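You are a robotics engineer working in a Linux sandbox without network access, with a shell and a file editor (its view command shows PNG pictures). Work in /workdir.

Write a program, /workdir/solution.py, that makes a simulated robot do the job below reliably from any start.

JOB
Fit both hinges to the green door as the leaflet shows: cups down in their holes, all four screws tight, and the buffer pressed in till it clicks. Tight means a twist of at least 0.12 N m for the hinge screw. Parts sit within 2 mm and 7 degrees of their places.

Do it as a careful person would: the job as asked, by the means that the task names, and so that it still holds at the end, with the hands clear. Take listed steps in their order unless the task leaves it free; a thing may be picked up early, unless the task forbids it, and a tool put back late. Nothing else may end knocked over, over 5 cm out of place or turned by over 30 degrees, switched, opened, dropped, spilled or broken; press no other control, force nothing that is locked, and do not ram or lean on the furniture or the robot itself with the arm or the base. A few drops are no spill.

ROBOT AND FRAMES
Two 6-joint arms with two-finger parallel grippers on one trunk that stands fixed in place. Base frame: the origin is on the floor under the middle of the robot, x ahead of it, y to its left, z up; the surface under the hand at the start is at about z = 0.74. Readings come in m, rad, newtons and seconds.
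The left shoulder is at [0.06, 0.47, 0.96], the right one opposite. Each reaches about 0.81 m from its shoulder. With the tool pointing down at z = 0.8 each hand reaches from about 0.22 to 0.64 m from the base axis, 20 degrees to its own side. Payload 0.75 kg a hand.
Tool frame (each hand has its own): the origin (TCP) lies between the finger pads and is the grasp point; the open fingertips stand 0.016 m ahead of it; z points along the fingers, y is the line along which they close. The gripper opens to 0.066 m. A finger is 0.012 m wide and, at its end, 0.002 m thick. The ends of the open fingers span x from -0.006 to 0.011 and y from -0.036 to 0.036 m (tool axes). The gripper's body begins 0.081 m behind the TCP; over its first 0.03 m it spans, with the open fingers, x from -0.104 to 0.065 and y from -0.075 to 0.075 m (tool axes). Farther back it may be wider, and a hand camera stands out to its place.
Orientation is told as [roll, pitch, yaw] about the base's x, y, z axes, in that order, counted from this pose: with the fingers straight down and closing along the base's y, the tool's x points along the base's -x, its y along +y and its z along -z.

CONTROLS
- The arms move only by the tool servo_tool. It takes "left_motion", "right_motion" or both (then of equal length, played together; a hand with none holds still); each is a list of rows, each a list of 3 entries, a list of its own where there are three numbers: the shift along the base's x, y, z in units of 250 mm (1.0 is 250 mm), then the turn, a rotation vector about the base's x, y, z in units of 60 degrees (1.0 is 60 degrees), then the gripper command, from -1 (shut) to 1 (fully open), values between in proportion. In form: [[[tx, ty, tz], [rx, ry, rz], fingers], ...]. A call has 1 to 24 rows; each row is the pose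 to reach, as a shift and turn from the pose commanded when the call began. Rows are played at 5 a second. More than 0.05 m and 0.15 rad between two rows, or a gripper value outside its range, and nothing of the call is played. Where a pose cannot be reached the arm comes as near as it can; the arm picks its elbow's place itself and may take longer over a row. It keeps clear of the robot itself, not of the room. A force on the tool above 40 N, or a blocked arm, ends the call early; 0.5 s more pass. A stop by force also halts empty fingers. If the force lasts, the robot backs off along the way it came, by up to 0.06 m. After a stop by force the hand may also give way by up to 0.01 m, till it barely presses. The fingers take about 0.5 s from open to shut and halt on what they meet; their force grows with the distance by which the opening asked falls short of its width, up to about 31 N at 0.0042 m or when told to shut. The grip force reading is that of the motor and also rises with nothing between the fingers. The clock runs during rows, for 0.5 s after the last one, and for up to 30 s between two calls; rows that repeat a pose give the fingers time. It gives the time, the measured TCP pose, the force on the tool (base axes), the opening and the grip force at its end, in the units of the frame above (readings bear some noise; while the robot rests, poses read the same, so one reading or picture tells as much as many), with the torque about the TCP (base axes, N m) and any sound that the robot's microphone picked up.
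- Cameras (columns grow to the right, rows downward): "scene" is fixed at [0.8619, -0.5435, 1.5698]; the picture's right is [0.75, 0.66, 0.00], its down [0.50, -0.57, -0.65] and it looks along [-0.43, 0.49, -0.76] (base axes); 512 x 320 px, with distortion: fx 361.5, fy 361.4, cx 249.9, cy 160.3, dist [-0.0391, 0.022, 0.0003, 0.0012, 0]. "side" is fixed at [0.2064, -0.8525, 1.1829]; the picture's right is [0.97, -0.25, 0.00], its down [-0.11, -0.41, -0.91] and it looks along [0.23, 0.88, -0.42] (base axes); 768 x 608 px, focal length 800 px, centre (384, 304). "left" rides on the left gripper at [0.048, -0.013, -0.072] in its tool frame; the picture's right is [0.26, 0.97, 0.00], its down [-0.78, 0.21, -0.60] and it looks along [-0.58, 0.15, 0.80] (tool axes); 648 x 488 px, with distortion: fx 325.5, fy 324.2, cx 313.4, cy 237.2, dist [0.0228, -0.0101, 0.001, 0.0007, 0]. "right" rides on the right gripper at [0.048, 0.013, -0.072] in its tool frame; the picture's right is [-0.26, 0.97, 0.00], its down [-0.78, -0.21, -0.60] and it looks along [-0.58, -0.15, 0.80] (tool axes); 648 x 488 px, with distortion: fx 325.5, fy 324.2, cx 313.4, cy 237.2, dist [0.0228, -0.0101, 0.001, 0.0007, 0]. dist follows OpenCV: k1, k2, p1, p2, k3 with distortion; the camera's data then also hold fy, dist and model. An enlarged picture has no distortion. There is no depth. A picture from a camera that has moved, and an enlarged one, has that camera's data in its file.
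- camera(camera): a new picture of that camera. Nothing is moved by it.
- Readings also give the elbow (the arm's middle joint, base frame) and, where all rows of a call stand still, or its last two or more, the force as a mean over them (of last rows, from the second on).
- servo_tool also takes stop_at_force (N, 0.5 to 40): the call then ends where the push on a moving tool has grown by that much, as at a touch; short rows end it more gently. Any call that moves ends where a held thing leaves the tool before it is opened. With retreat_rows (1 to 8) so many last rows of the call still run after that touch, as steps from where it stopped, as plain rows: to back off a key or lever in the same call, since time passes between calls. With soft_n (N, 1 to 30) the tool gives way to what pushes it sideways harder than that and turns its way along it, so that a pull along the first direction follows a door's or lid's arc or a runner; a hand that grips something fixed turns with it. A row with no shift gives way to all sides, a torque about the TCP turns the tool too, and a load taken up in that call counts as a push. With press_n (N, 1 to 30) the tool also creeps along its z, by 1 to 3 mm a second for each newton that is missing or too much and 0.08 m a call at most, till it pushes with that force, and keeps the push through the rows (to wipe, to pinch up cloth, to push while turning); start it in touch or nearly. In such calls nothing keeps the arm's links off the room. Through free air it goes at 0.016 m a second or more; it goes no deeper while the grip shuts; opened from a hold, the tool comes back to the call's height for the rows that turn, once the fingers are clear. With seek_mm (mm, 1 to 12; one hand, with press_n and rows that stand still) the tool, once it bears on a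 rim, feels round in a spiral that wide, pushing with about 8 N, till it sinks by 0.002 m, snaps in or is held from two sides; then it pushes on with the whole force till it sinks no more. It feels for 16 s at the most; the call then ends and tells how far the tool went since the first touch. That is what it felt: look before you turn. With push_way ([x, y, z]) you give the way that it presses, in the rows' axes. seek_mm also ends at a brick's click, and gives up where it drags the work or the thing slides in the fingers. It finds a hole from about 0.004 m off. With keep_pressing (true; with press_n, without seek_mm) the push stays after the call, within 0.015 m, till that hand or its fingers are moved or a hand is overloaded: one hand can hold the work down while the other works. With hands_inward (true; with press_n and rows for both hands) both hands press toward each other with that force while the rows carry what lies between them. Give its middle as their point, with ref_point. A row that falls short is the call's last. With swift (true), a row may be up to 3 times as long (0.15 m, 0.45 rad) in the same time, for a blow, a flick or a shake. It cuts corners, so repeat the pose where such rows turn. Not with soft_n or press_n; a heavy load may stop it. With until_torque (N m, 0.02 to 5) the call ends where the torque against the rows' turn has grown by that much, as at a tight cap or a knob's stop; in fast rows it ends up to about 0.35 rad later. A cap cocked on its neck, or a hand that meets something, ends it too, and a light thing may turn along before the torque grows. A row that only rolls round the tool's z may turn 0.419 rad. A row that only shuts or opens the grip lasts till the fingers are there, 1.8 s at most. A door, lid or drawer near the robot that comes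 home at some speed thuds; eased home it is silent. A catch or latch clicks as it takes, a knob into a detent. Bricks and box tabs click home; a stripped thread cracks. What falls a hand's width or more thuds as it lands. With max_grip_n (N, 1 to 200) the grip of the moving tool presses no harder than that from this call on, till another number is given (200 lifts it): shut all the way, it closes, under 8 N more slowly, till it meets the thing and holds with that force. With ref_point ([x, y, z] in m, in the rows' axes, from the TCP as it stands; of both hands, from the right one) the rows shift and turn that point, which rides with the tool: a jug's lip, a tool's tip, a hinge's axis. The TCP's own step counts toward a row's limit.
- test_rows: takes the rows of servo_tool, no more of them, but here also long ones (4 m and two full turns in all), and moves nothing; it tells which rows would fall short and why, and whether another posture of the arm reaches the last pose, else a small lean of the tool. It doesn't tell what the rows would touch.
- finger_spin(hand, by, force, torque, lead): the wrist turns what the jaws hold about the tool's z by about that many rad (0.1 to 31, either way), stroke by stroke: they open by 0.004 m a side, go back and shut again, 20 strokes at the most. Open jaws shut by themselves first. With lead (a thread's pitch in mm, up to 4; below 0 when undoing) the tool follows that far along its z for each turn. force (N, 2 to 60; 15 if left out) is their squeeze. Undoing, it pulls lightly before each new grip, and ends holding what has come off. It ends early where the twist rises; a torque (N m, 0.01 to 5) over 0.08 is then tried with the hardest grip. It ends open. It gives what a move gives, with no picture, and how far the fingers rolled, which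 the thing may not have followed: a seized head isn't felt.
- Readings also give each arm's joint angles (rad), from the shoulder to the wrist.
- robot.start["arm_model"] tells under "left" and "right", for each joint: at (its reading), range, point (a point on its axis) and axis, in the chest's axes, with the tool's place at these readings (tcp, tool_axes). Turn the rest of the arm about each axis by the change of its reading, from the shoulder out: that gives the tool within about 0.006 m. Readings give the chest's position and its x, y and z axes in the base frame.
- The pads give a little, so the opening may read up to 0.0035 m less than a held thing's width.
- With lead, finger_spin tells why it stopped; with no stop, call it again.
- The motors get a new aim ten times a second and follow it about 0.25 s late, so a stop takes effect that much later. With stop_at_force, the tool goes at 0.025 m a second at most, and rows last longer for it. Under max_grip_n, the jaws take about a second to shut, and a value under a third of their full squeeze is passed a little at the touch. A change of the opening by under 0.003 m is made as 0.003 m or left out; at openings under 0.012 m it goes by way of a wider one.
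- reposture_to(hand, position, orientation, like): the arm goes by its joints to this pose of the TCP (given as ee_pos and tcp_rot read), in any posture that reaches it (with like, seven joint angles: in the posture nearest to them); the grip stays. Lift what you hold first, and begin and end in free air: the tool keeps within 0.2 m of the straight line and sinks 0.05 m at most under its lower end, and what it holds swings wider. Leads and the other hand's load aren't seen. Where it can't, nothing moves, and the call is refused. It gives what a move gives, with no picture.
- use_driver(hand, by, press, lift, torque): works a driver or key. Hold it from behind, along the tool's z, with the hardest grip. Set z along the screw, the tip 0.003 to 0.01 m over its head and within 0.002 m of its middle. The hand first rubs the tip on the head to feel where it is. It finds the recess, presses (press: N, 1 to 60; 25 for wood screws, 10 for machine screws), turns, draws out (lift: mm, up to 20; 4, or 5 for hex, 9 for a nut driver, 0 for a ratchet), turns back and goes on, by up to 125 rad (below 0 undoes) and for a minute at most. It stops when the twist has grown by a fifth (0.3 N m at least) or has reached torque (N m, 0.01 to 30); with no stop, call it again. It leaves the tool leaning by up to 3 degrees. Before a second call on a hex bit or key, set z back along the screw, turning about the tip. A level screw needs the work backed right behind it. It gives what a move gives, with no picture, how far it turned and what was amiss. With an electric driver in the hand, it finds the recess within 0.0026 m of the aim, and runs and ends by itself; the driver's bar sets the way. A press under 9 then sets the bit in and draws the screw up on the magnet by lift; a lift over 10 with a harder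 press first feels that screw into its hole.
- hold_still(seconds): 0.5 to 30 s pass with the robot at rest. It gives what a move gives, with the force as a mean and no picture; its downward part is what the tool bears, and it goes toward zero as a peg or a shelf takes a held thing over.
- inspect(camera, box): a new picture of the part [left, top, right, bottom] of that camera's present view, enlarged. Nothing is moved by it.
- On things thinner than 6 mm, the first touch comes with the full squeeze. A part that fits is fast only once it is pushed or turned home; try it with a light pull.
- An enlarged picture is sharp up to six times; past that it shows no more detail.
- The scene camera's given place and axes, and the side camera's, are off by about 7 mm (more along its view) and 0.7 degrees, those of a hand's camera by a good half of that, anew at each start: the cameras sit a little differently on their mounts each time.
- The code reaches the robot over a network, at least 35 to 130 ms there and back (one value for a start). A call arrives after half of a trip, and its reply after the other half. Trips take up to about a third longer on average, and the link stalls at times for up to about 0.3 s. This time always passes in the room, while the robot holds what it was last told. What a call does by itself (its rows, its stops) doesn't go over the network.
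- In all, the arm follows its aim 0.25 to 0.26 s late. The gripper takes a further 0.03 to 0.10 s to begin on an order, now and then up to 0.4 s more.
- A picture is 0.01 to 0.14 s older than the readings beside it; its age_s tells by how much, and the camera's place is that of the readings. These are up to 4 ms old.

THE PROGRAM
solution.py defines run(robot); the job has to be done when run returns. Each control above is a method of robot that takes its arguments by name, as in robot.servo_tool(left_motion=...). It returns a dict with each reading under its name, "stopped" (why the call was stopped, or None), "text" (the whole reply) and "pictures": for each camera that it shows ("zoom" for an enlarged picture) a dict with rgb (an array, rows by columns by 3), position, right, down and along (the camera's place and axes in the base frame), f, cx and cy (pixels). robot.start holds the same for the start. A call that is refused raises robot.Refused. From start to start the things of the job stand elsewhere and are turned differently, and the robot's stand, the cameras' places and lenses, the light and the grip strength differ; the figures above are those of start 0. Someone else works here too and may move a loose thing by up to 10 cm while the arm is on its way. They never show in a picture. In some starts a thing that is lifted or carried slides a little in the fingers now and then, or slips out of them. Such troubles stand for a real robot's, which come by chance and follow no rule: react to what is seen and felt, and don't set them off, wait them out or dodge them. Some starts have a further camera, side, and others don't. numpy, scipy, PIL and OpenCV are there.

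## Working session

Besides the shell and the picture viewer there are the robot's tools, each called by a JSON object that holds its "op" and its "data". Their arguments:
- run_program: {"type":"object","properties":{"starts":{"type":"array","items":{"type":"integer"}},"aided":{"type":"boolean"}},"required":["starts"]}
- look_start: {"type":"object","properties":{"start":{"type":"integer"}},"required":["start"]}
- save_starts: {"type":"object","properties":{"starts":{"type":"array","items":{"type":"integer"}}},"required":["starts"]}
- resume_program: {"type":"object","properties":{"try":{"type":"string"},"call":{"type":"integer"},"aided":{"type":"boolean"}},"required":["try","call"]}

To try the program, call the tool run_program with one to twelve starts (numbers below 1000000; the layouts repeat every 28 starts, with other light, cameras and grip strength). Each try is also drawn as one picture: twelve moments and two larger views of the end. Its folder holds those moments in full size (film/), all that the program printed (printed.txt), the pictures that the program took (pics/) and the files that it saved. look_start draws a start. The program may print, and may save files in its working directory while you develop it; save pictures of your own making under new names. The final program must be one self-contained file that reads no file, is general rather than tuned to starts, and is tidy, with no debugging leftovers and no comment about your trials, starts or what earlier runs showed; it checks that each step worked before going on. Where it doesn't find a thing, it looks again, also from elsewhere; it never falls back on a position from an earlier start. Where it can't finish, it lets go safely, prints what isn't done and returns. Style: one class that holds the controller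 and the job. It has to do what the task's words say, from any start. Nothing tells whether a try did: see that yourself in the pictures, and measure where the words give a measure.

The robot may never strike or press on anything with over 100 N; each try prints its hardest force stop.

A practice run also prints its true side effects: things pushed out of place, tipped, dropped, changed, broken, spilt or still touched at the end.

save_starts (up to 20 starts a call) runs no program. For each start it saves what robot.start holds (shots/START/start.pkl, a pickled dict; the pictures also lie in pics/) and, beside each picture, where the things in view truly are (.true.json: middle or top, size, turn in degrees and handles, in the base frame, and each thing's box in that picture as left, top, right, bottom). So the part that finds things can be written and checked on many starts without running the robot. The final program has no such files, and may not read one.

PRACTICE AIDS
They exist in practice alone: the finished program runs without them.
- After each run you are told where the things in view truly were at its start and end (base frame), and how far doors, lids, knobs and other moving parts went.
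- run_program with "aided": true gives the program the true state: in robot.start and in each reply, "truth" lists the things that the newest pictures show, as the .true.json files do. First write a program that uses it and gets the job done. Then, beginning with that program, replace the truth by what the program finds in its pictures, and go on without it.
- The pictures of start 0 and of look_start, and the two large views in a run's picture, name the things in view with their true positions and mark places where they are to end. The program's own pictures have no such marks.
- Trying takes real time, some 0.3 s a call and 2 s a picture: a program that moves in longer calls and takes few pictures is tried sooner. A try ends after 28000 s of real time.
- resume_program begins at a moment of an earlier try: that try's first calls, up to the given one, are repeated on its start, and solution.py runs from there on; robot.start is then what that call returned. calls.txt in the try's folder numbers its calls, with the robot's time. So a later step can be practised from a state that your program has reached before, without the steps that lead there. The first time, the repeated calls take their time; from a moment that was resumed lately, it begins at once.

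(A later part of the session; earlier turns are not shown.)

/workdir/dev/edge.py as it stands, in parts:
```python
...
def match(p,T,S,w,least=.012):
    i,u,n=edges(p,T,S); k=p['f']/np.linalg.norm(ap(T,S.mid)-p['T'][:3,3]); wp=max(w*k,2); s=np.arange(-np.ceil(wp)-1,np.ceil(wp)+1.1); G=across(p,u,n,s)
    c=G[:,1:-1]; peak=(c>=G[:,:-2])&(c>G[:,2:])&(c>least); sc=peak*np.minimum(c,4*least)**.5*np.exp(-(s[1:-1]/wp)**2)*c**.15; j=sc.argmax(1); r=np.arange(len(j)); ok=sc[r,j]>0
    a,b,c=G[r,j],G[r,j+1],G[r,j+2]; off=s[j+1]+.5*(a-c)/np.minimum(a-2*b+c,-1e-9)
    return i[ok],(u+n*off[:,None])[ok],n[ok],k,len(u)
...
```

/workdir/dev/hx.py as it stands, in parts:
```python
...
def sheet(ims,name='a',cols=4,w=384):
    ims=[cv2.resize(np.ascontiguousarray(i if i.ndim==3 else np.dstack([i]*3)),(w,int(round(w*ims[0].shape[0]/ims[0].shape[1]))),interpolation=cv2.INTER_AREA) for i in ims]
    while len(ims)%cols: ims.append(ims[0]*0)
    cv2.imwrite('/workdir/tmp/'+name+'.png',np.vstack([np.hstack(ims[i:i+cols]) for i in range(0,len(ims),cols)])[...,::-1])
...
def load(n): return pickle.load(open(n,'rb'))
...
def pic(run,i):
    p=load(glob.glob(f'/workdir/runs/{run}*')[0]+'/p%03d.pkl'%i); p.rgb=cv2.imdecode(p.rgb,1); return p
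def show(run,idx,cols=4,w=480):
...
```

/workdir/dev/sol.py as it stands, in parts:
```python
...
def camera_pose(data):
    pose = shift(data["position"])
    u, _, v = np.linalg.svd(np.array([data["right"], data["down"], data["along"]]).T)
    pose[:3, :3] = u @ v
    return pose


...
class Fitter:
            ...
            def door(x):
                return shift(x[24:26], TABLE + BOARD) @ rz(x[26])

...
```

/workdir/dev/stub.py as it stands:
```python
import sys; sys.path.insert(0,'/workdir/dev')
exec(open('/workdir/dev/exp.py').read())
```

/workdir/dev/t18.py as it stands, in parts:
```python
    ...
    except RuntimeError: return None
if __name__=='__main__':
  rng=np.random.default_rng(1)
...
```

{"op": "run_program", "data": {"starts": [1019,1021,1023,1024,1025,1026]}}

```text
start 1019: the program ran to its end; ended at 1332 s after 612 calls; force stops 0; side effects: none; picture: runs/068_start1019/film.png
truly, at the start (base frame, m): concealed hinge middle [0.38, 0.458, 0.762], turned 98.0 degrees; concealed hinge middle [0.679, 0.295, 0.783], turned 138.0 degrees; hinge screw middle [0.379, -0.405, 0.744], turned -116.0 degrees; hinge screw middle [0.347, -0.276, 0.744], turned 87.0 degrees; hinge screw middle [0.351, -0.228, 0.744], turned 63.0 degrees; hinge screw middle [0.38, -0.221, 0.744], turned 114.0 degrees; door buffer middle [0.449, -0.37, 0.748], turned 59.0 degrees; cross screwdriver middle [0.615, -0.392, 0.841], turned -121.0 degrees; electric cross screwdriver middle [0.657, -0.319, 0.899], turned -121.0 degrees; screw block middle [0.445, -0.3, 0.749], turned -90.0 degrees; way bar (green end pushed in: it drives in; red: o middle [0.653, -0.317, 0.848], slid to 0.005 (shut -0.005, open 0.005); tool block middle [0.636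, -0.356, 0.775], turned -121.0 degrees; electric cross screwdriver shaft middle [0.657, -0.32, 0.795], turned to -0.0 degrees (shut 0.0, open 360.0); wall unit door middle [0.505, 0.0, 0.749], turned -90.0 degrees; hinge block middle [0.504, 0.351, 0.749], turned -95.0 degrees
truly, at the end (base frame, m): concealed hinge middle [0.616, 0.116, 0.789], turned -89.0 degrees; concealed hinge middle [0.616, -0.114, 0.789], turned -89.0 degrees; hinge screw middle [0.603, -0.091, 0.755], turned 55.0 degrees; hinge screw middle [0.604, 0.139, 0.755], turned 33.0 degrees; hinge screw middle [0.603, -0.139, 0.755], turned 101.0 degrees; hinge screw middle [0.604, 0.091, 0.755], turned 44.0 degrees; door buffer middle [0.4, 0.001, 0.758], turned 53.0 degrees; screw block middle [0.445, -0.3, 0.749], turned -90.0 degrees; hinge block middle [0.504, 0.351, 0.749], turned -95.0 degrees; cross screwdriver middle [0.614, -0.392, 0.841], turned -120.0 degrees
truly, parts that move: way bar (green end pushed in: it drives in; red: o slides from -5 (shut) to 5 (open) mm: 5 at the start, 5 to 5 on the way, 5 at the end; electric cross screwdriver shaft turns from 0 (shut) to 360 (open) degrees: -0 at the start, -7908.6 to 0.2 on the way, -7908.4 at the end
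0 s: find the parts and the tools
243 s: fit hinge 1
370 s: fit hinge 2
496 s: set screw 3
610 s: set screw 1
731 s: set screw 4
841 s: set screw 2
915 s: tighten screw 1
982 s: tighten screw 2
1017 s: tighten screw 3
1104 s: tighten screw 4
1136 s: put the driver back
1209 s: set the buffer
1299 s: press the buffer in
The hinges, their screws and the buffer are fitted.

start 1021: the program ran to its end; ended at 2642 s after 1219 calls; force stops 0; side effects: dr screw2 on the floor; picture: runs/068_start1021/film.png
truly, at the start (base frame, m): concealed hinge middle [0.628, 0.43, 0.783], turned 177.0 degrees; concealed hinge middle [0.382, 0.347, 0.763], turned 64.0 degrees; hinge screw middle [0.587, -0.363, 0.744], turned -77.0 degrees; hinge screw middle [0.344, -0.066, 0.744], turned 97.0 degrees; hinge screw middle [0.324, -0.154, 0.744], turned -135.0 degrees; hinge screw middle [0.562, -0.257, 0.744], turned -42.0 degrees; door buffer middle [0.516, -0.365, 0.748], turned 103.0 degrees; screw block middle [0.445, -0.3, 0.749], turned -90.0 degrees; wall unit door middle [0.505, 0.0, 0.749], turned -90.0 degrees; electric cross screwdriver middle [0.724, -0.257, 0.899], turned -52.0 degrees; hinge block middle [0.552, 0.303, 0.749], turned -97.0 degrees; way bar (green end pushed in: it drives in; red: o middle [0.72, -0.26, 0.848], slid to 0.005 (shut -0.005, open 0.005)
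truly, at the end (base frame, m): concealed hinge middle [0.595, -0.125, 0.789], turned -91.0 degrees; concealed hinge middle [0.593, 0.105, 0.789], turned -87.0 degrees; hinge screw middle [0.583, -0.149, 0.755], turned 120.0 degrees; hinge screw middle [0.58, 0.081, 0.755], turned 56.0 degrees; hinge screw middle [0.196, -0.102, 0.004], turned 52.0 degrees; hinge screw middle [0.74, 0.119, 0.744], turned 72.0 degrees; door buffer middle [0.516, -0.365, 0.748], turned 103.0 degrees; screw block middle [0.445, -0.3, 0.749], turned -90.0 degrees
truly, parts that move: way bar (green end pushed in: it drives in; red: o slides from -5 (shut) to 5 (open) mm: 5 at the start, 5 to 5 on the way, 5 at the end; electric cross screwdriver shaft turns from 0 (shut) to 360 (open) degrees: -0 at the start, -7909.4 to 0.5 on the way, -7909.4 at the end
 screw by the door's far edge
  trouble: no grip brings the hinge to its place
1300 s: see whether a hinge is in its hole
1301 s: get at a screw by the door's far edge
  trouble: no grip brings the hinge to its place
1307 s: see whether a hinge is in its hole
1309 s: get at a screw by the door's far edge
  trouble: no grip brings the hinge to its place
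1315 s: see whether a hinge is in its hole
1316 s: get at a screw by the door's far edge
  trouble: no grip brings the hinge to its place
1322 s: see whether a hinge is in its hole
1324 s: get at a screw by the door's far edge
  trouble: no grip brings the hinge to its place
1330 s: see whether a hinge is in its hole
1332 s: get at a screw by the door's far edge
  trouble: no grip brings the hinge to its place
1338 s: see whether a hinge is in its hole
1340 s: get at a screw by the door's far edge
  trouble: no grip brings the hinge to its place
1346 s: see whether a hinge is in its hole
1347 s: get at a screw by the door's far edge
  trouble: no grip brings the hinge to its place
1354 s: see whether a hinge is in its hole
1355 s: get at a hinge by the door's far edge
1484 s: fit hinge 1
1559 s: fit hinge 2
1623 s: set screw 3
1719 s: set screw 1
1790 s: set screw 4
  trouble: no grip brings the screw to its place
1797 s: set screw 4
  trouble: a screw is not found again
1903 s: set screw 4
  trouble: a screw is not found again
2011 s: set screw 4
  trouble: no grip brings the screw to its place
2091 s: set screw 2
  trouble: no grip brings the screw to its place
2096 s: set screw 2
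  trouble: a screw is not found again
2207 s: set screw 2
  trouble: a screw is not found again
2314 s: set screw 2
  trouble: a screw is not found again
2315 s: set screw 2
  trouble: a screw is not found again
2317 s: set screw 2
  trouble: a screw is not found again
2318 s: tighten screw 1
2389 s: tighten screw 3
  trouble: the screw has not gone down
2425 s: see whether a screw is in its hole
2450 s: tighten screw 3
2518 s: set screw 4
  trouble: a screw is not found again
2539 s: set screw 4
  trouble: a screw is not found again
2540 s: set screw 4
  trouble: a screw is not found again
2541 s: set screw 4
  trouble: a screw is not found again
2543 s: set screw 4
  trouble: a screw is not found again
2544 s: set screw 4
  trouble: a screw is not found again
  trouble: the driver left the fingers
Not done: get at a screw by the door's far edge, set screw 4, set screw 2, put the driver back, set the buffer, press the buffer in

start 1023: the program ran to its end; ended at 1215 s after 461 calls; force stops 0; side effects: none; picture: runs/068_start1023/film.png
truly, at the start (base frame, m): concealed hinge middle [0.375, 0.263, 0.763], turned 132.0 degrees; concealed hinge middle [0.605, 0.477, 0.783], turned 133.0 degrees; hinge screw middle [0.429, -0.433, 0.744], turned -141.0 degrees; hinge screw middle [0.349, -0.343, 0.744], turned -140.0 degrees; hinge screw middle [0.336, -0.288, 0.744], turned -59.0 degrees; hinge screw middle [0.449, -0.339, 0.744], turned 101.0 degrees; door buffer middle [0.482, -0.364, 0.748], turned 104.0 degrees; screw block middle [0.445, -0.25, 0.749], turned -90.0 degrees; wall unit door middle [0.505, 0.05, 0.749], turned -90.0 degrees; electric cross screwdriver middle [0.709, -0.263, 0.899], turned -75.0 degrees; way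 bar (green end pushed in: it drives in; red: o middle [0.704, -0.264, 0.848], slid to 0.005 (shut -0.005, open 0.005)
truly, at the end (base frame, m): concealed hinge middle [0.609, -0.073, 0.789], turned -84.0 degrees; concealed hinge middle [0.684, 0.016, 0.762], turned -140.0 degrees; hinge screw middle [0.429, -0.433, 0.744], turned -141.0 degrees; hinge screw middle [0.349, -0.343, 0.744], turned -140.0 degrees; hinge screw middle [0.336, -0.288, 0.744], turned -59.0 degrees; hinge screw middle [0.507, 0.129, 0.762], turned 28.0 degrees; door buffer middle [0.482, -0.364, 0.748], turned 104.0 degrees; screw block middle [0.445, -0.251, 0.749], turned -89.0 degrees; hinge block middle [0.52, 0.372, 0.749], turned -65.0 degrees
truly, parts that move: way bar (green end pushed in: it drives in; red: o slides from -5 (shut) to 5 (open) mm: 5 at the start, 5 to 5 on the way, 5 at the end; electric cross screwdriver shaft turns from 0 (shut) to 360 (open) degrees: -0 at the start, -0 to -0 on the way, -0 at the end
0 s: find the parts and the tools
264 s: fit hinge 1
  trouble: the hinge left the fingers
350 s: fit hinge 1
  trouble: the hinge left the fingers
444 s: fit hinge 1
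573 s: fit hinge 2
  trouble: the hinge left the fingers
615 s: fit hinge 2
718 s: set screw 3
  trouble: the screw left the fingers
859 s: fit hinge 2
  trouble: the hinge left the fingers
895 s: fit hinge 2
  trouble: no grip brings the hinge to its place
925 s: fit hinge 2
  trouble: no grip brings the hinge to its place
934 s: fit hinge 2
  trouble: no grip brings the hinge to its place
943 s: get at a hinge by the door's far edge
943 s: fit hinge 2
  trouble: no grip brings the hinge to its place
952 s: get at a hinge by the door's far edge
952 s: fit hinge 2
  trouble: no grip brings the hinge to its place
961 s: get at a hinge by the door's far edge
961 s: fit hinge 2
  trouble: no grip brings the hinge to its place
971 s: get at a hinge by the door's far edge
971 s: fit hinge 2
  trouble: no grip brings the hinge to its place
980 s: get at a hinge by the door's far edge
1034 s: get at a hinge by the door's far edge
1087 s: fit hinge 2
  trouble: no grip brings the hinge to its place
1110 s: get at a hinge by the door's far edge
1110 s: fit hinge 2
  trouble: no grip brings the hinge to its place
1128 s: get at a hinge by the door's far edge
1128 s: fit hinge 2
  trouble: no grip brings the hinge to its place
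1146 s: get at a hinge by the door's far edge
Not done: fit hinge 2, set screw 3, set screw 1, set screw 4, set screw 2, set the buffer, press the buffer in

start 1024: the program ran to its end; ended at 1642 s after 738 calls; force stops 0; side effects: none; picture: runs/068_start1024/film.png
truly, at the start (base frame, m): concealed hinge middle [0.695, 0.428, 0.783], turned -150.0 degrees; concealed hinge middle [0.406, 0.476, 0.783], turned -99.0 degrees; hinge screw middle [0.375, -0.322, 0.744], turned -148.0 degrees; hinge screw middle [0.545, -0.372, 0.744], turned 151.0 degrees; hinge screw middle [0.347, -0.028, 0.744], turned 109.0 degrees; hinge screw middle [0.344, -0.211, 0.744], turned -173.0 degrees; door buffer middle [0.532, -0.244, 0.748], turned 119.0 degrees; screw block middle [0.452, -0.233, 0.749], turned -86.0 degrees; electric cross screwdriver middle [0.685, -0.252, 0.899], turned -111.0 degrees; wall unit door middle [0.505, 0.05, 0.749], turned -90.0 degrees; way bar (green end pushed in: it drives in; red: o middle [0.681, -0.25, 0.848], slid to 0.005 (shut -0.005, open 0.005); cross screwdriver middle [0.656, -0.33, 0.841], turned -111.0 degrees; electric cross screwdriver shaft middle [0.686, -0.252, 0.795], turned to -0.0 degrees (shut 0.0, open 360.0); tool block middle [0.67, -0.292, 0.775], turned -111.0 degrees; hinge block middle [0.515, 0.36, 0.749], turned -90.0 degrees
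truly, at the end (base frame, m): concealed hinge middle [0.616, -0.065, 0.789], turned -90.0 degrees; concealed hinge middle [0.616, 0.165, 0.789], turned -90.0 degrees; hinge screw middle [0.604, -0.041, 0.755], turned 125.0 degrees; hinge screw middle [0.604, -0.089, 0.755], turned 108.0 degrees; hinge screw middle [0.604, 0.141, 0.755], turned 76.0 degrees; door buffer middle [0.401, 0.05, 0.758], turned -167.0 degrees; hinge block middle [0.515, 0.36, 0.749], turned -90.0 degrees; screw block middle [0.45, -0.233, 0.749], turned -86.0 degrees
truly, parts that move: way bar (green end pushed in: it drives in; red: o slides from -5 (shut) to 5 (open) mm: 5 at the start, 5 to 5 on the way, 5 at the end; electric cross screwdriver shaft turns from 0 (shut) to 360 (open) degrees: -0 at the start, -12048.1 to 0.4 on the way, -12047.9 at the end
0 s: find the parts and the tools
257 s: fit hinge 1
374 s: fit hinge 2
  trouble: the hinge left the fingers
411 s: fit hinge 2
557 s: set screw 3
676 s: set screw 1
752 s: set screw 4
  trouble: the screw does not find its hole
891 s: set screw 4
1019 s: set screw 2
1085 s: tighten screw 1
1154 s: tighten screw 2
  trouble: the screw has not gone down
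1187 s: see whether a screw is in its hole
  trouble: the driver left the fingers
1194 s: see whether a screw is in its hole
1199 s: tighten screw 2
1311 s: tighten screw 3
1392 s: tighten screw 4
1426 s: put the driver back
1499 s: set the buffer
  trouble: no grip brings the buffer to its place
1503 s: set the buffer
1598 s: press the buffer in
The hinges, their screws and the buffer are fitted.

start 1025: the program ran to its end; ended at 1808 s after 837 calls; force stops 0; side effects: none; picture: runs/068_start1025/film.png
truly, at the start (base frame, m): concealed hinge middle [0.656, 0.429, 0.783], turned -154.0 degrees; concealed hinge middle [0.675, 0.249, 0.762], turned -160.0 degrees; hinge screw middle [0.337, -0.243, 0.744], turned -153.0 degrees; hinge screw middle [0.47, -0.327, 0.744], turned -88.0 degrees; hinge screw middle [0.342, -0.051, 0.744], turned 88.0 degrees; hinge screw middle [0.402, -0.339, 0.744], turned 179.0 degrees; door buffer middle [0.335, -0.126, 0.748], turned -18.0 degrees; electric cross screwdriver middle [0.595, -0.243, 0.899], turned -54.0 degrees; screw block middle [0.445, -0.25, 0.749], turned -90.0 degrees; way bar (green end pushed in: it drives in; red: o middle [0.592, -0.246, 0.848], slid to 0.005 (shut -0.005, open 0.005); wall unit door middle [0.505, 0.05, 0.749], turned -90.0 degrees; electric cross screwdriver shaft middle [0.596, -0.243, 0.795], turned to -0.0 degrees (shut 0.0, open 360.0); cross screwdriver middle [0.646, -0.31, 0.841], turned -54.0 degrees; tool block middle [0.621, -0.277, 0.775], turned -54.0 degrees
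truly, at the end (base frame, m): concealed hinge middle [0.616, 0.168, 0.789], turned -88.0 degrees; concealed hinge middle [0.616, -0.062, 0.789], turned -89.0 degrees; hinge screw middle [0.603, 0.192, 0.755], turned 60.0 degrees; hinge screw middle [0.603, -0.086, 0.755], turned 52.0 degrees; hinge screw middle [0.603, 0.144, 0.755], turned 81.0 degrees; hinge screw middle [0.603, -0.038, 0.755], turned 49.0 degrees; door buffer middle [0.4, 0.053, 0.758], turned 177.0 degrees; screw block middle [0.445, -0.25, 0.749], turned -90.0 degrees; electric cross screwdriver middle [0.593, -0.242, 0.899], turned -47.0 degrees; hinge block middle [0.515, 0.36, 0.749], turned -90.0 degrees; way bar (green end pushed in: it drives in; red: o middle [0.589, -0.247, 0.849], slid to 0.005 (shut -0.005, open 0.005)
truly, parts that move: way bar (green end pushed in: it drives in; red: o slides from -5 (shut) to 5 (open) mm: 5 at the start, 5 to 5 on the way, 5 at the end; electric cross screwdriver shaft turns from 0 (shut) to 360 (open) degrees: -0 at the start, -11152.7 to -0 on the way, -11152.7 at the end
0 s: find the parts and the tools
240 s: fit hinge 1
363 s: fit hinge 2
475 s: set screw 3
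598 s: set screw 1
726 s: set screw 4
  trouble: no grip brings the screw to its place
850 s: set screw 4
  trouble: the screw does not find its hole
955 s: set screw 4
  trouble: the screw left the fingers
1015 s: see whether a screw is in its hole
1054 s: set screw 4
1196 s: set screw 2
1286 s: tighten screw 1
1353 s: tighten screw 2
  trouble: the screw has not gone down
1386 s: see whether a screw is in its hole
1409 s: tighten screw 2
1467 s: tighten screw 3
1550 s: tighten screw 4
1585 s: put the driver back
1654 s: set the buffer
1766 s: press the buffer in
The hinges, their screws and the buffer are fitted.

start 1026: the program ran to its end; ended at 1704 s after 780 calls; force stops 0; side effects: none; picture: runs/068_start1026/film.png
truly, at the start (base frame, m): concealed hinge middle [0.378, 0.278, 0.783], turned 98.0 degrees; concealed hinge middle [0.709, 0.339, 0.783], turned -28.0 degrees; hinge screw middle [0.341, -0.261, 0.744], turned -159.0 degrees; hinge screw middle [0.588, -0.243, 0.744], turned -151.0 degrees; hinge screw middle [0.516, -0.459, 0.744], turned -167.0 degrees; hinge screw middle [0.325, -0.147, 0.744], turned -162.0 degrees; door buffer middle [0.53, -0.294, 0.748], turned -16.0 degrees; screw block middle [0.445, -0.3, 0.749], turned -90.0 degrees; electric cross screwdriver middle [0.671, -0.279, 0.899], turned -63.0 degrees; way bar (green end pushed in: it drives in; red: o middle [0.667, -0.281, 0.848], slid to 0.005 (shut -0.005, open 0.005); cross screwdriver middle [0.71, -0.353, 0.841], turned -63.0 degrees; wall unit door middle [0.505, 0.0, 0.749], turned -90.0 degrees; electric cross screwdriver shaft middle [0.672, -0.279, 0.795], turned to -0.0 degrees (shut 0.0, open 360.0); tool block middle [0.691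, -0.317, 0.775], turned -63.0 degrees
truly, at the end (base frame, m): concealed hinge middle [0.614, -0.114, 0.789], turned -92.0 degrees; concealed hinge middle [0.617, 0.116, 0.789], turned -91.0 degrees; hinge screw middle [0.605, 0.14, 0.755], turned -9.0 degrees; hinge screw middle [0.605, 0.092, 0.755], turned 23.0 degrees; hinge screw middle [0.602, -0.09, 0.755], turned 79.0 degrees; hinge screw middle [0.601, -0.138, 0.755], turned 97.0 degrees; door buffer middle [0.4, 0.003, 0.758], turned -176.0 degrees; screw block middle [0.442, -0.3, 0.749], turned -90.0 degrees; hinge block middle [0.515, 0.31, 0.749], turned -90.0 degrees
truly, parts that move: way bar (green end pushed in: it drives in; red: o slides from -5 (shut) to 5 (open) mm: 5 at the start, 5 to 5 on the way, 5 at the end; electric cross screwdriver shaft turns from 0 (shut) to 360 (open) degrees: -0 at the start, -8221.4 to 1.4 on the way, -8221.4 at the end
0 s: find the parts and the tools
236 s: fit hinge 1
342 s: fit hinge 2
466 s: set screw 3
596 s: set screw 1
  trouble: the hole is not where it was
660 s: find the door
673 s: set screw 1
  trouble: the screw does not find its hole
727 s: fit hinge 1
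792 s: set screw 1
846 s: set screw 4
955 s: set screw 2
1032 s: tighten screw 1
1100 s: tighten screw 2
1130 s: tighten screw 3
1212 s: tighten screw 4
1246 s: put the driver back
1329 s: set the buffer
  trouble: a buffer is not found again
1490 s: set the buffer
  trouble: no grip brings the buffer to its place
1570 s: set the buffer
1665 s: press the buffer in
The hinges, their screws and the buffer are fitted.
```

```bash
cd /workdir
head -40 runs/068_start1021/printed.txt | cut -c1-110; ls runs/068_start1021 runs/068_start1021/film; ls runs/068_start1021/pics | tail -3; sed -n 300,303p runs/068_start1021/calls.txt | cut -c1-250
```

```text
0 s: find the parts and the tools
284 s: fit hinge 1
396 s: fit hinge 2
491 s: set screw 3
  trouble: the screw does not find its hole
640 s: fit hinge 2
698 s: set screw 3
767 s: set screw 1
  trouble: the screw left the fingers
841 s: see whether a screw is in its hole
881 s: fit hinge 1
  trouble: the door is not where it was
914 s: find the door
930 s: fit hinge 1
976 s: set screw 1
  trouble: no grip brings the screw to its place
991 s: set screw 1
1042 s: set screw 4
  trouble: no grip brings the screw to its place
1063 s: set screw 4
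  trouble: no grip brings the screw to its place
1068 s: get at a screw by the door's far edge
1125 s: get at a screw by the door's far edge
1182 s: get at a screw by the door's far edge
  trouble: no grip brings the hinge to its place
1248 s: see whether a hinge is in its hole
1270 s: get at a screw by the door's far edge
  trouble: no grip brings the hinge to its place
1276 s: see whether a hinge is in its hole
1279 s: get at a screw by the door's far edge
  trouble: no grip brings the hinge to its place
1284 s: see whether a hinge is in its hole
1286 s: get at a screw by the door's far edge
  trouble: no grip brings the hinge to its place
1292 s: see whether a hinge is in its hole
1293 s: get at a screw by the door's far edge
  trouble: no grip brings the hinge to its place
1300 s: see whether a hinge is in its hole
1301 s: get at a screw by the door's far edge
  trouble: no grip brings the hinge to its place
runs/068_start1021:
calls.txt
film
film.png
pics
printed.txt
solution.py

runs/068_start1021/film:
00_0s.png
01_57s.png
02_115s.png
03_235s.png
04_377s.png
05_596s.png
06_960s.png
07_1193s.png
08_1477s.png
09_1821s.png
10_2240s.png
11_2642s.png
996_zoom.png
997_zoom.json
997_zoom.png
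300 741.7 s servo_tool
301 744.1 s servo_tool
302 744.2 s inspect
303 747.5 s servo_tool
```

View /workdir/runs/068_start1021/film.png

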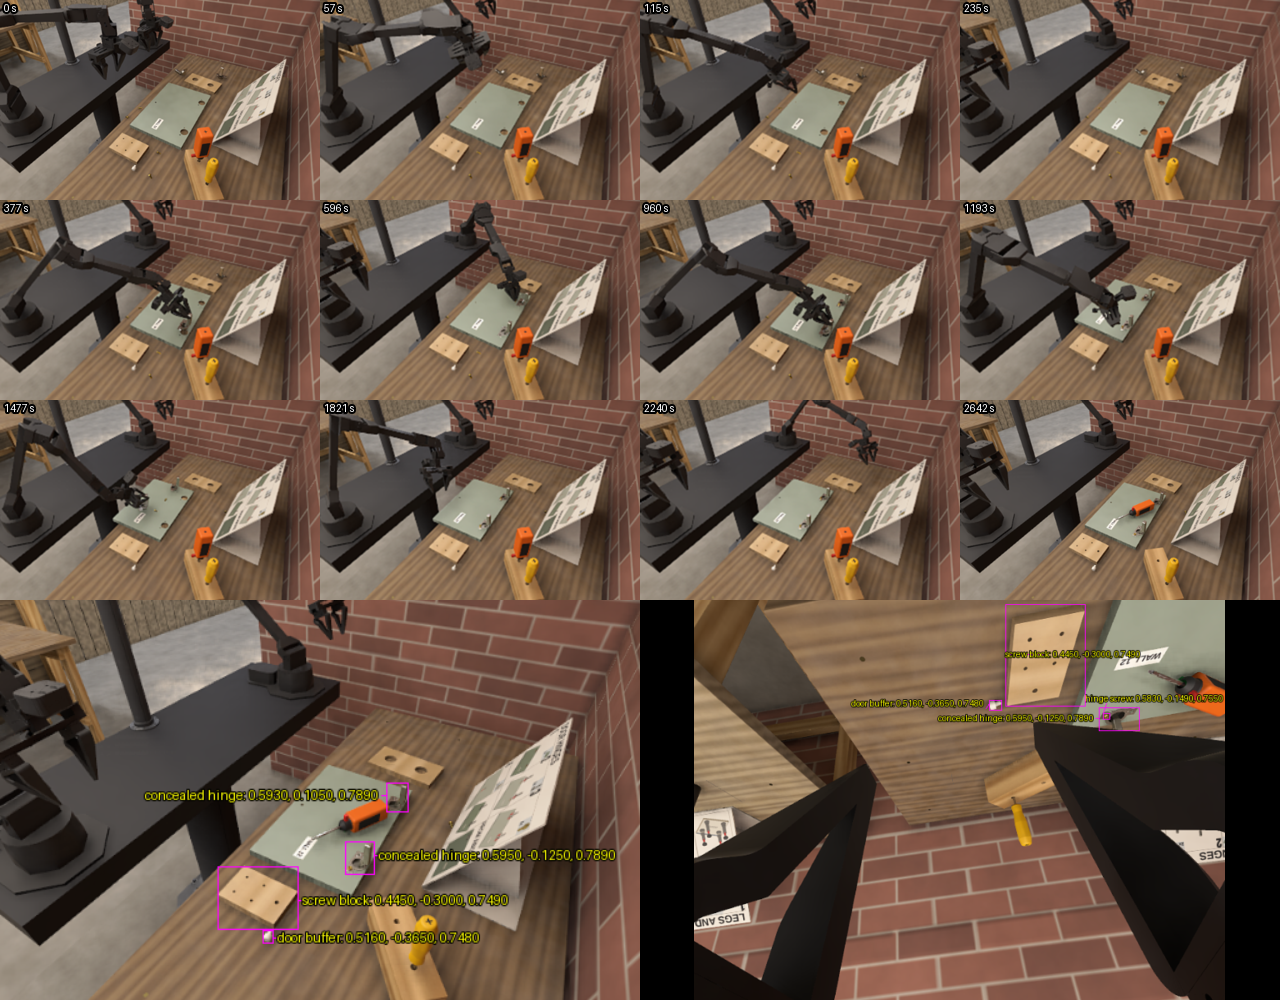

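```bash
cd /workdir && cat > dev/us.py <<'EOF'
"contact sheet of an unaided run's pictures between two robot times: us.py RUN T0 T1 [RUN T0 T1 ...]"
import sys,re; sys.path.insert(0,'/workdir/dev')
from hx import *
ims=[]; A=sys.argv[1:]
for run,a,b in zip(A[::3],A[1::3],A[2::3]):
    d=glob.glob(f'/workdir/runs/{run}*')[0]
    calls=[l.split() for l in open(d+'/calls.txt') if re.match(r'\d+ [\d.]+ s',l)]
    for c in calls:
        f=d+'/pics/%03d_zoom.png'%int(c[0])
        if float(a)<=float(c[1])<=float(b) and os.path.exists(f):
            im=cv2.imread(f)[...,::-1].copy(); j=json.load(open(f[:-3]+'json')); p,v=np.array(j['position']),np.array(j['along'])
            im=cv2.resize(im,(320,240)); cv2.putText(im,'%s %.0fs'%(c[0],float(c[1])),(4,16),0,.55,(255,255,0),2); cv2.putText(im,'%d %d %d'%tuple(p*1e3),(4,234),0,.5,(0,255,255),2); ims.append(im)
sheet(ims[:24],cols=6,w=256); print(len(ims))
EOF
python dev/us.py 068_start1021 812 850 068_start1021 970 992 068_start1023 855 925
```

```text
15
```

View /workdir/tmp/a.png

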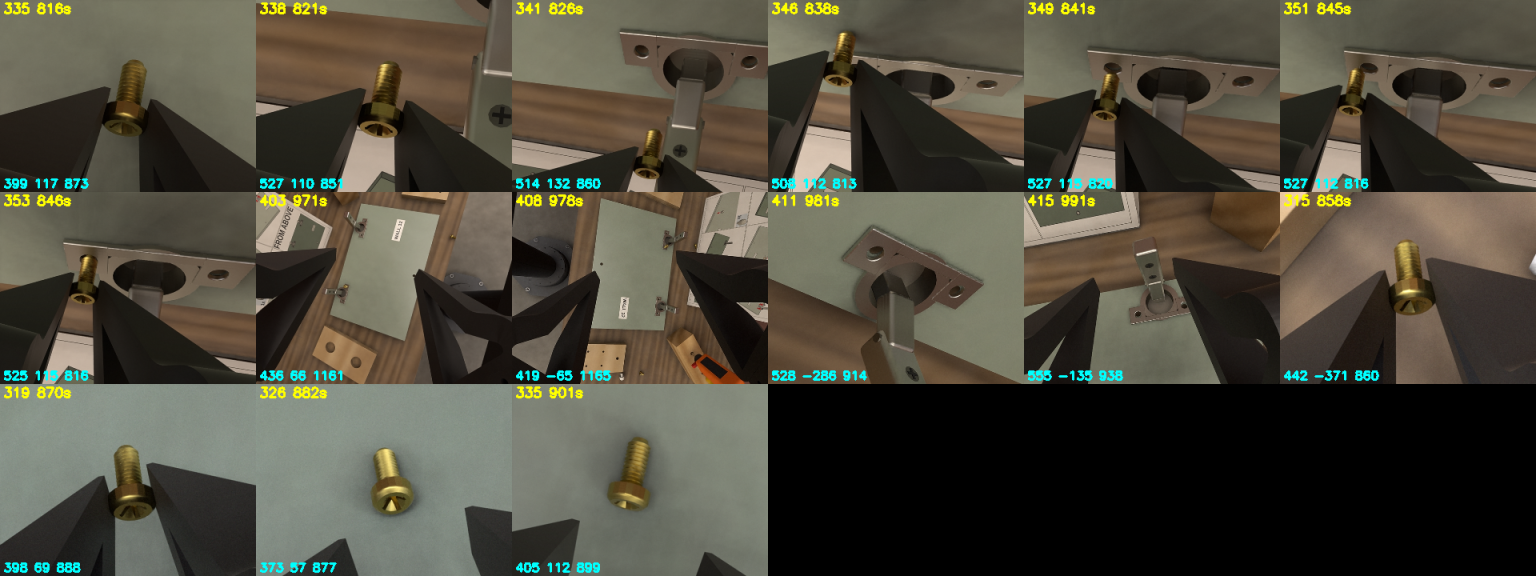

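```bash
cd /workdir && tail -1 runs/068_start1021/calls.txt; tail -1 runs/068_start1023/calls.txt; head -3 runs/068_start1021/calls.txt; cat runs/068_start1021/pics/353_zoom.json | cut -c1-400; grep -c . runs/068_start1021/calls.txt; ls runs/068_start1021/pics | wc -l;  sed -n '335p;338p;346p;353p' runs/068_start1021/calls.txt; ls runs/068_start1021/pics | sed -n '150,190p' | tr '\n' ' '
```

```text
1219 2642.4 s servo_tool
461 1214.9 s servo_tool
1 4.7 s servo_tool
2 7.9 s servo_tool
3 8.0 s inspect
{"position": [0.5256, 0.1159, 0.8165], "right": [-0.0957, 0.9751, -0.2001], "down": [0.386, 0.2216, 0.8954], "along": [0.9175, 0.0085, -0.3977], "f": 714.5, "cx": 223.1, "cy": 362.5, "age_s": 0.03}
1219
804
335 815.9 s servo_tool
338 820.6 s inspect
346 837.6 s servo_tool
353 846.5 s inspect
1065_zoom.png 1067_zoom.json 1067_zoom.png 1068_zoom.json 1068_zoom.png 1069_zoom.json 1069_zoom.png 1071_zoom.json 1071_zoom.png 1072_zoom.json 1072_zoom.png 1075_zoom.json 1075_zoom.png 1076_zoom.json 1076_zoom.png 1077_zoom.json 1077_zoom.png 1078_zoom.json 1078_zoom.png 1080_zoom.json 1080_zoom.png 1081_zoom.json 1081_zoom.png 1082_zoom.json 1082_zoom.png 1083_zoom.json 1083_zoom.png 1085_zoom.json 1085_zoom.png 1086_zoom.json 1086_zoom.png 1087_zoom.json 1087_zoom.png 1088_zoom.json 1088_zoom.png 108_zoom.json 108_zoom.png 1090_zoom.json 1090_zoom.png 1091_zoom.json 1091_zoom.png 
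```

```bash
cd /workdir && cat > dev/us.py <<'EOF'
"contact sheet of an unaided run's pictures between two robot times: us.py RUN T0 T1 [RUN T0 T1 ...]"
import sys,re; sys.path.insert(0,'/workdir/dev')
from hx import *
def shots(run):
    d=glob.glob(f'/workdir/runs/{run}*')[0]
    calls=[l.split() for l in open(d+'/calls.txt') if 'inspect' in l]
    fs=sorted(glob.glob(d+'/pics/*_zoom.png'),key=lambda f:int(os.path.basename(f).split('_')[0]))
    assert len(fs)==len(calls),(len(fs),len(calls))
    return [(int(c[0]),float(c[1]),f) for c,f in zip(calls,fs)]
if __name__=='__main__':
    ims=[]; A=sys.argv[1:]
    for run,a,b in zip(A[::3],A[1::3],A[2::3]):
        for n,t,f in shots(run):
            if float(a)<=t<=float(b):
                im=cv2.imread(f)[...,::-1].copy(); p=np.array(json.load(open(f[:-3]+'json'))['position'])
                im=cv2.resize(im,(320,240)); cv2.putText(im,'%d %.0fs'%(n,t),(4,16),0,.55,(255,255,0),2); cv2.putText(im,'%d %d %d'%tuple(p*1e3),(4,234),0,.5,(0,255,255),2); ims.append(im)
    sheet(ims[:24],cols=6,w=240); print(len(ims))
EOF
python dev/us.py 068_start1021 812 850 068_start1021 975 992 068_start1023 850 925
```

```text
20
```

View /workdir/tmp/a.png

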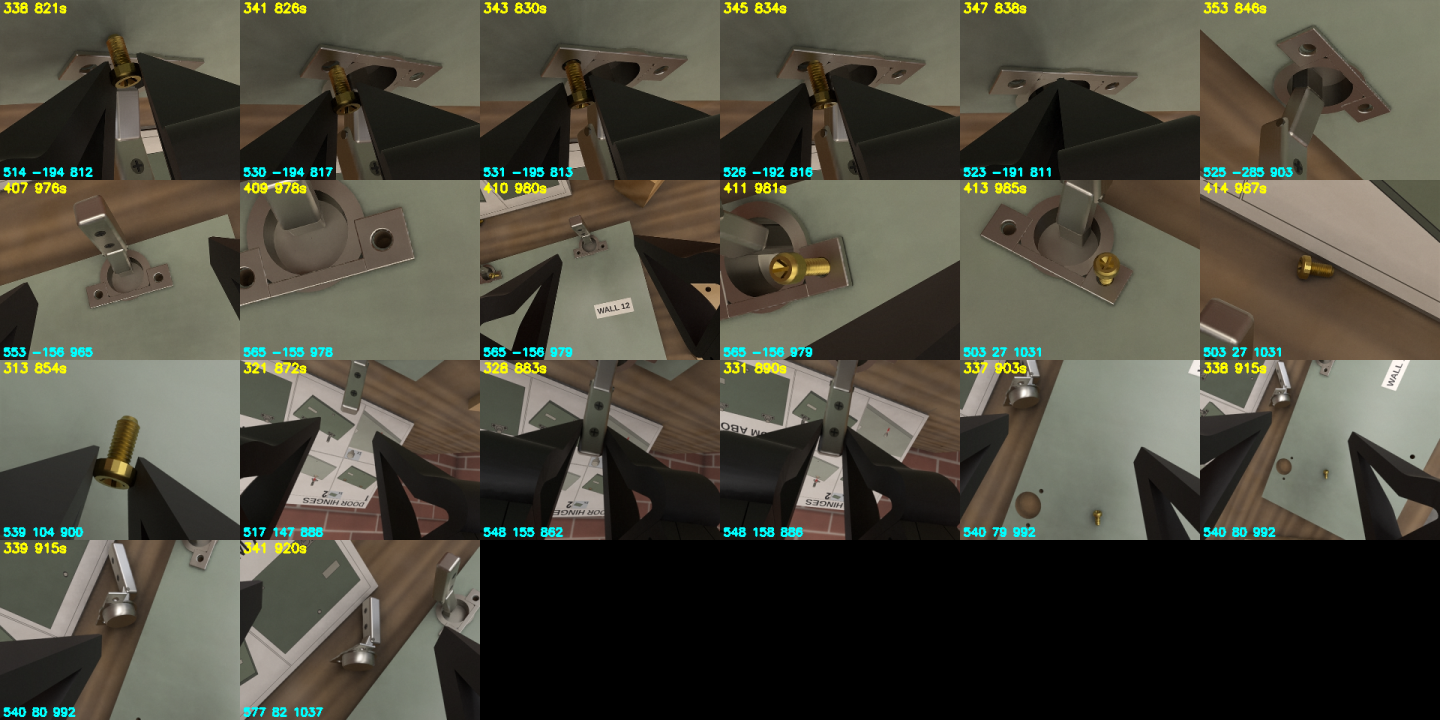

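```bash
cd /workdir
head -c 1500 dev/t32.py; python dev/t32.py 064 065 066 067 | cut -c1-170 | tail -60
```

```text
import re,glob,sys
for f in sorted(sum([glob.glob(f'runs/{r}*/log.txt') for r in sys.argv[1:]],[])):
    L=open(f,errors='ignore').read().split('\n')
    for i,l in enumerate(L):
        if 'left the fingers' in l:
            g=next((x for x in L[i::-1] if ' grip ' in x and 'FAIL' not in x),'')
            prev=[re.sub(r'\s+',' ',x).replace('[ ','[')[:62] for x in L[max(0,i-4):i] if 'door' not in x]
            nxt=next((re.sub(r'\s+',' ',x) for x in L[i:i+60] if 'examine' in x and 'True' in x or 'stands True' in x),'')
            print(f.split('/')[1][-3:],l.split()[0],' '.join(g.split()[2:5]),re.sub(r'stopped in |; the commanded.*one|the held thing |\(\w+ hand\)|: left the tool','',l.split('|')[1])[:34],'<<',' ; '.join(prev[-2:]),'>>',nxt[17:36])
200 114 hinge right fine  ('row 4 : left the tool', 0.066,  << 112 dab [-0.3 -0.1 0.3] deep 0.0  ; 113 shut w 17.2 >>  [ 405. -120. 775.]
200 392 screw right fine  ('row 8 : left the tool', 0.066,  << 391 hold True 0.69 w 9.6 [-0.2 -3.6 -0.2] [0.5 0.6 1.5] pic 92 ; 391 tip [-0.5 0.4 7.1] ([0.603, -0.092, 0.
204 200 hinge left fine  ('row 23 : left the tool', 0.0, 0 << 197 shut w 17.2 ; 199 hold True 0.73 w 17.2 [0.4 -1.2 -0.1] [1.1 0.1 -0.8] pic 4 >>  [439. 85. 775.] Tr
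221 202 hinge left fine  ('row 7 : left the tool', 0.0, 0. << 199 shut w 17.2 ; 201 hold True 0.68 w 17.2 [-0.2 0. -0.2] [-1. 0. 0.8] pic 41 >>  [570. 425. 757.] T
221 223 hinge left rough  ('row 12 : left the tool', 0.0, 0 << 219 shut w 17.2 ; 221 hold True 0.74 w 17.2 [-0.1 0.4 -0.6] [0.5 -0.2 -1.1] ROUG >>  [595. 100. 775.] T
221 309 screw right rough  ('row 12 : left the tool', 0.066, << 306 shut w 9.5 ; 308 hold True 0.72 w 9.5 [-0.4 2.6 -2.3] [0.7 -0.3 -1.6] ROUGH >>  [ 615. -250. 743.]
221 420 screw right rough  ('row 24 : left the tool', 0.066, << 415 shut w 9.6 ; 417 hold False 0.29 w 9.6 [0. 0.1 -0. ] [0.8 -0. 1.1] ROUGH pi >>  [437. -33. 761.] T
263 578 hinge right fine  ('row 10 : left the tool', 0.0661 << 575 shut w 17.1 ; 577 hold True 0.65 w 17.1 [0.1 -0.7 -0.1] [0.3 0.1 0.6] pic 11 >>  [480. 85. 775.] Tr
263 841 hinge right fine  ('row 10 : left the tool', 0.0661 << 838 shut w 17.1 ; 840 hold True 0.69 w 17.1 [-1. -0.4 -0.1] [0.3 0.2 1.2] pic 18 >> 
265 86 screw left rough  ('row 7 : left the tool', 0.0, 0. <<  84 hold True 0.66 w 17.2 [1. 0.1 -0.1] [1.1 -0.2 -0.8] ROUGH  ;  84 DROP 0.67 0.1 161.05469483835833 [670. 
265 111 hinge left rough  ('row 5 : left the tool', 0.0, 0. << 108 shut w 12.2 ; 110 hold True 0.71 w 12.2 [-0.6 1.7 0.2] [-0. -0.1 -0.8] ROUGH >>  [415. 440. 757.] T
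265 356 screw left fine  ('row 11 : left the tool', 0.0, 0 << 353 hold True 0.45 w 9.6 [0.9 -22.9 -1.5] [-0.7 -0. -0.7] pic  ; 353 tip [-4.4 -5.8 1.6] ([0.603, 0.086, 0.7
265 430 screw left rough  ('row 3 : left the tool', 0.0, 0. << 428 dab [0.4 0.8 -0.8] deep 0.002  ; 429 shut w 10.2 >>  [571. 64. 761.] Tr
265 711 screw right fine  ('row 22 : left the tool', 0.0653 << 708 shut w 9.6 ; 710 hold True 0.70 w 9.6 [-3.4 -1.8 0.4] [-1.7 0.8 1.5] pic 18 >>  [620. 95. 750.] Tr
265 940 hinge right fine  ('row 4 : left the tool', 0.066,  << 938 dab [-0.5 0.2 0.4] deep 0.0  ; 939 shut w 14.2 >>  [365. 10. 775.] Tr
265 1110 hinge right fine  ('row 4 : left the tool', 0.066,  << 1108 dab [0.3 1.4 0.9] deep 0.0  ; 1109 shut w 14.2 >> 
267 109 hinge right fine  ('row 23 : left the tool', 0.0661 << 105 hold True 0.57 w 17.1 [0. 0.4 0.7] [0.2 0.2 -0. ] pic 30 ; 108 hold True 0.67 w 17.1 [0.5 0.1 0.7] [0.3
267 267 screw left fine  ('row 13 : left the tool', 0.0, 0 << 264 shut w 9.5 ; 266 hold True 0.63 w 9.5 [-2.2 -0.4 1.1] [-1.4 0.1 0.8] pic 63 >>  [ 510. -205. 743.]
267 326 screw left fine  ('row 14 : left the tool', 0.0, 0 << 322 shut w 9.5 ; 324 hold True 0.69 w 9.5 [-1.5 0.1 0.8] [-1.7 0. 0.2] pic 77 >>  [600. 60. 761.] Tr
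267 461 hinge right fine  ('row 19 : left the tool', 0.0661 << 458 hold True 0.64 w 17.1 [0.4 -0.3 0.4] [0.9 0.2 0.8] pic 113 ; 460 hold True 0.65 w 17.1 [0.7 -0.4 0.5] [
267 548 screw left fine  ('row 6 : left the tool', 0.0, 0. << 542 shut w 9.7 ; 545 hold True 0.80 w 10.3 [0.6 -0.2 -0.2] [-1.6 0.2 -2.8] ROUG >>  [690. 125. 757.] T
267 769 screw left rough  ('row 3 : left the tool', 0.0, 0. << 767 dab [-0.3 1. 1.4] deep 0.002  ; 768 shut w 16.2 >>  [566. 132. 761.] T
267 787 screw left rough  ('row 3 : left the tool', 0.0076, << 785 dab [-0.1 0.1 1.5] deep 0.002  ; 786 shut w 16.4 >>  [564. 134. 761.] T
267 1046 screw right fine  ('row 7 : left the tool', 0.0653, << 1043 shut w 9.5 ; 1045 hold True 0.80 w 9.5 [-2.8 -1.6 0.5] [-1. 0.4 1.8] pic 25 >> w [415. -70. 761.] 
267 1067 screw right rough  ('row 11 : left the tool', 0.0653 << 1063 shut w 10.1 ; 1065 hold True 0.65 w 10.1 [0.1 -1.1 -0.4] [-1.4 -0. -1.2] ROU >> w [540. -60. 761.] 
267 1093 screw left fine  ('row 13 : left the tool', 0.0, 0 << 1089 shut w 9.7 ; 1091 hold True 0.70 w 9.7 [2.1 0.5 -1.6] [-1.1 -0. 0.8] pic 27 >> w [ 500. -200. 743.
270 1015 driver right fine  ('row 11 : left the tool', 0.066, << 1012 shut w 41.6 ; 1014 hold True 0.89 w 41.6 [0.1 0.5 0.2] [0.1 0.5 1.2] pic 235 >> er [412. 13. 791.] 
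291 695 screw left fine  ('row 9 : left the tool', 0.0, 0. << 694 hold True 0.61 w 9.8 [-1.9 -0.6 1.3] [-2. -0. 0.9] pic 148 ; 694 tip [1.5 -0.8 5.8] ([0.512, 0.145, 0.77
291 766 screw left rough  ('row 4 : left the tool', 0.0, 0. << 764 SHORT ["left hand out of reach, approached as far as the a ; 765 take_aim False >>  [490. -23. 761.] T
293 449 hinge left fine  ('row 21 : left the tool', 0.0, 0 << 447 HOED [655.8 157.2 755.2] ([0.647, 0.16, 0.748], 180) pic 9 ; 447 CLEAR screw [655.8 157.2 755.2] >> 
294 344 screw right fine  ('row 17 : left the tool', 0.066, << 341 shut w 9.7 ; 343 hold True 0.61 w 9.7 [-0.1 -1.2 0.1] [-1.4 0. 1. ] pic 82 >>  [465. 5. 761.] Tru
294 365 screw right rough  ('row 7 : left the tool', 0.066,  << 360 shut w 9.9 ; 362 hold True 0.62 w 9.9 [0.8 2.2 0.7] [0.5 0.2 -0.6] ROUGH pi >>  [390. 90. 761.] Tr
298 280 screw left fine  ('row 1 : left the tool', 0.0, 0. << 279 hold True 0.43 w 9.7 [-0.4 -2.6 0.1] [-0.9 -0.2 0.6] pic 6 ; 279 tip [-0.1 2. 1.5] None >>  [599. 92. 76
300 555 buffer right rough  ('row 5 : left the tool', 0.0661, << 550 shut w 15.0 ; 552 hold True 0.72 w 15.0 [0.7 -1.7 -0.9] [0.9 0.2 -2.3] ROUGH >> r [ 450. -310. 744.
```

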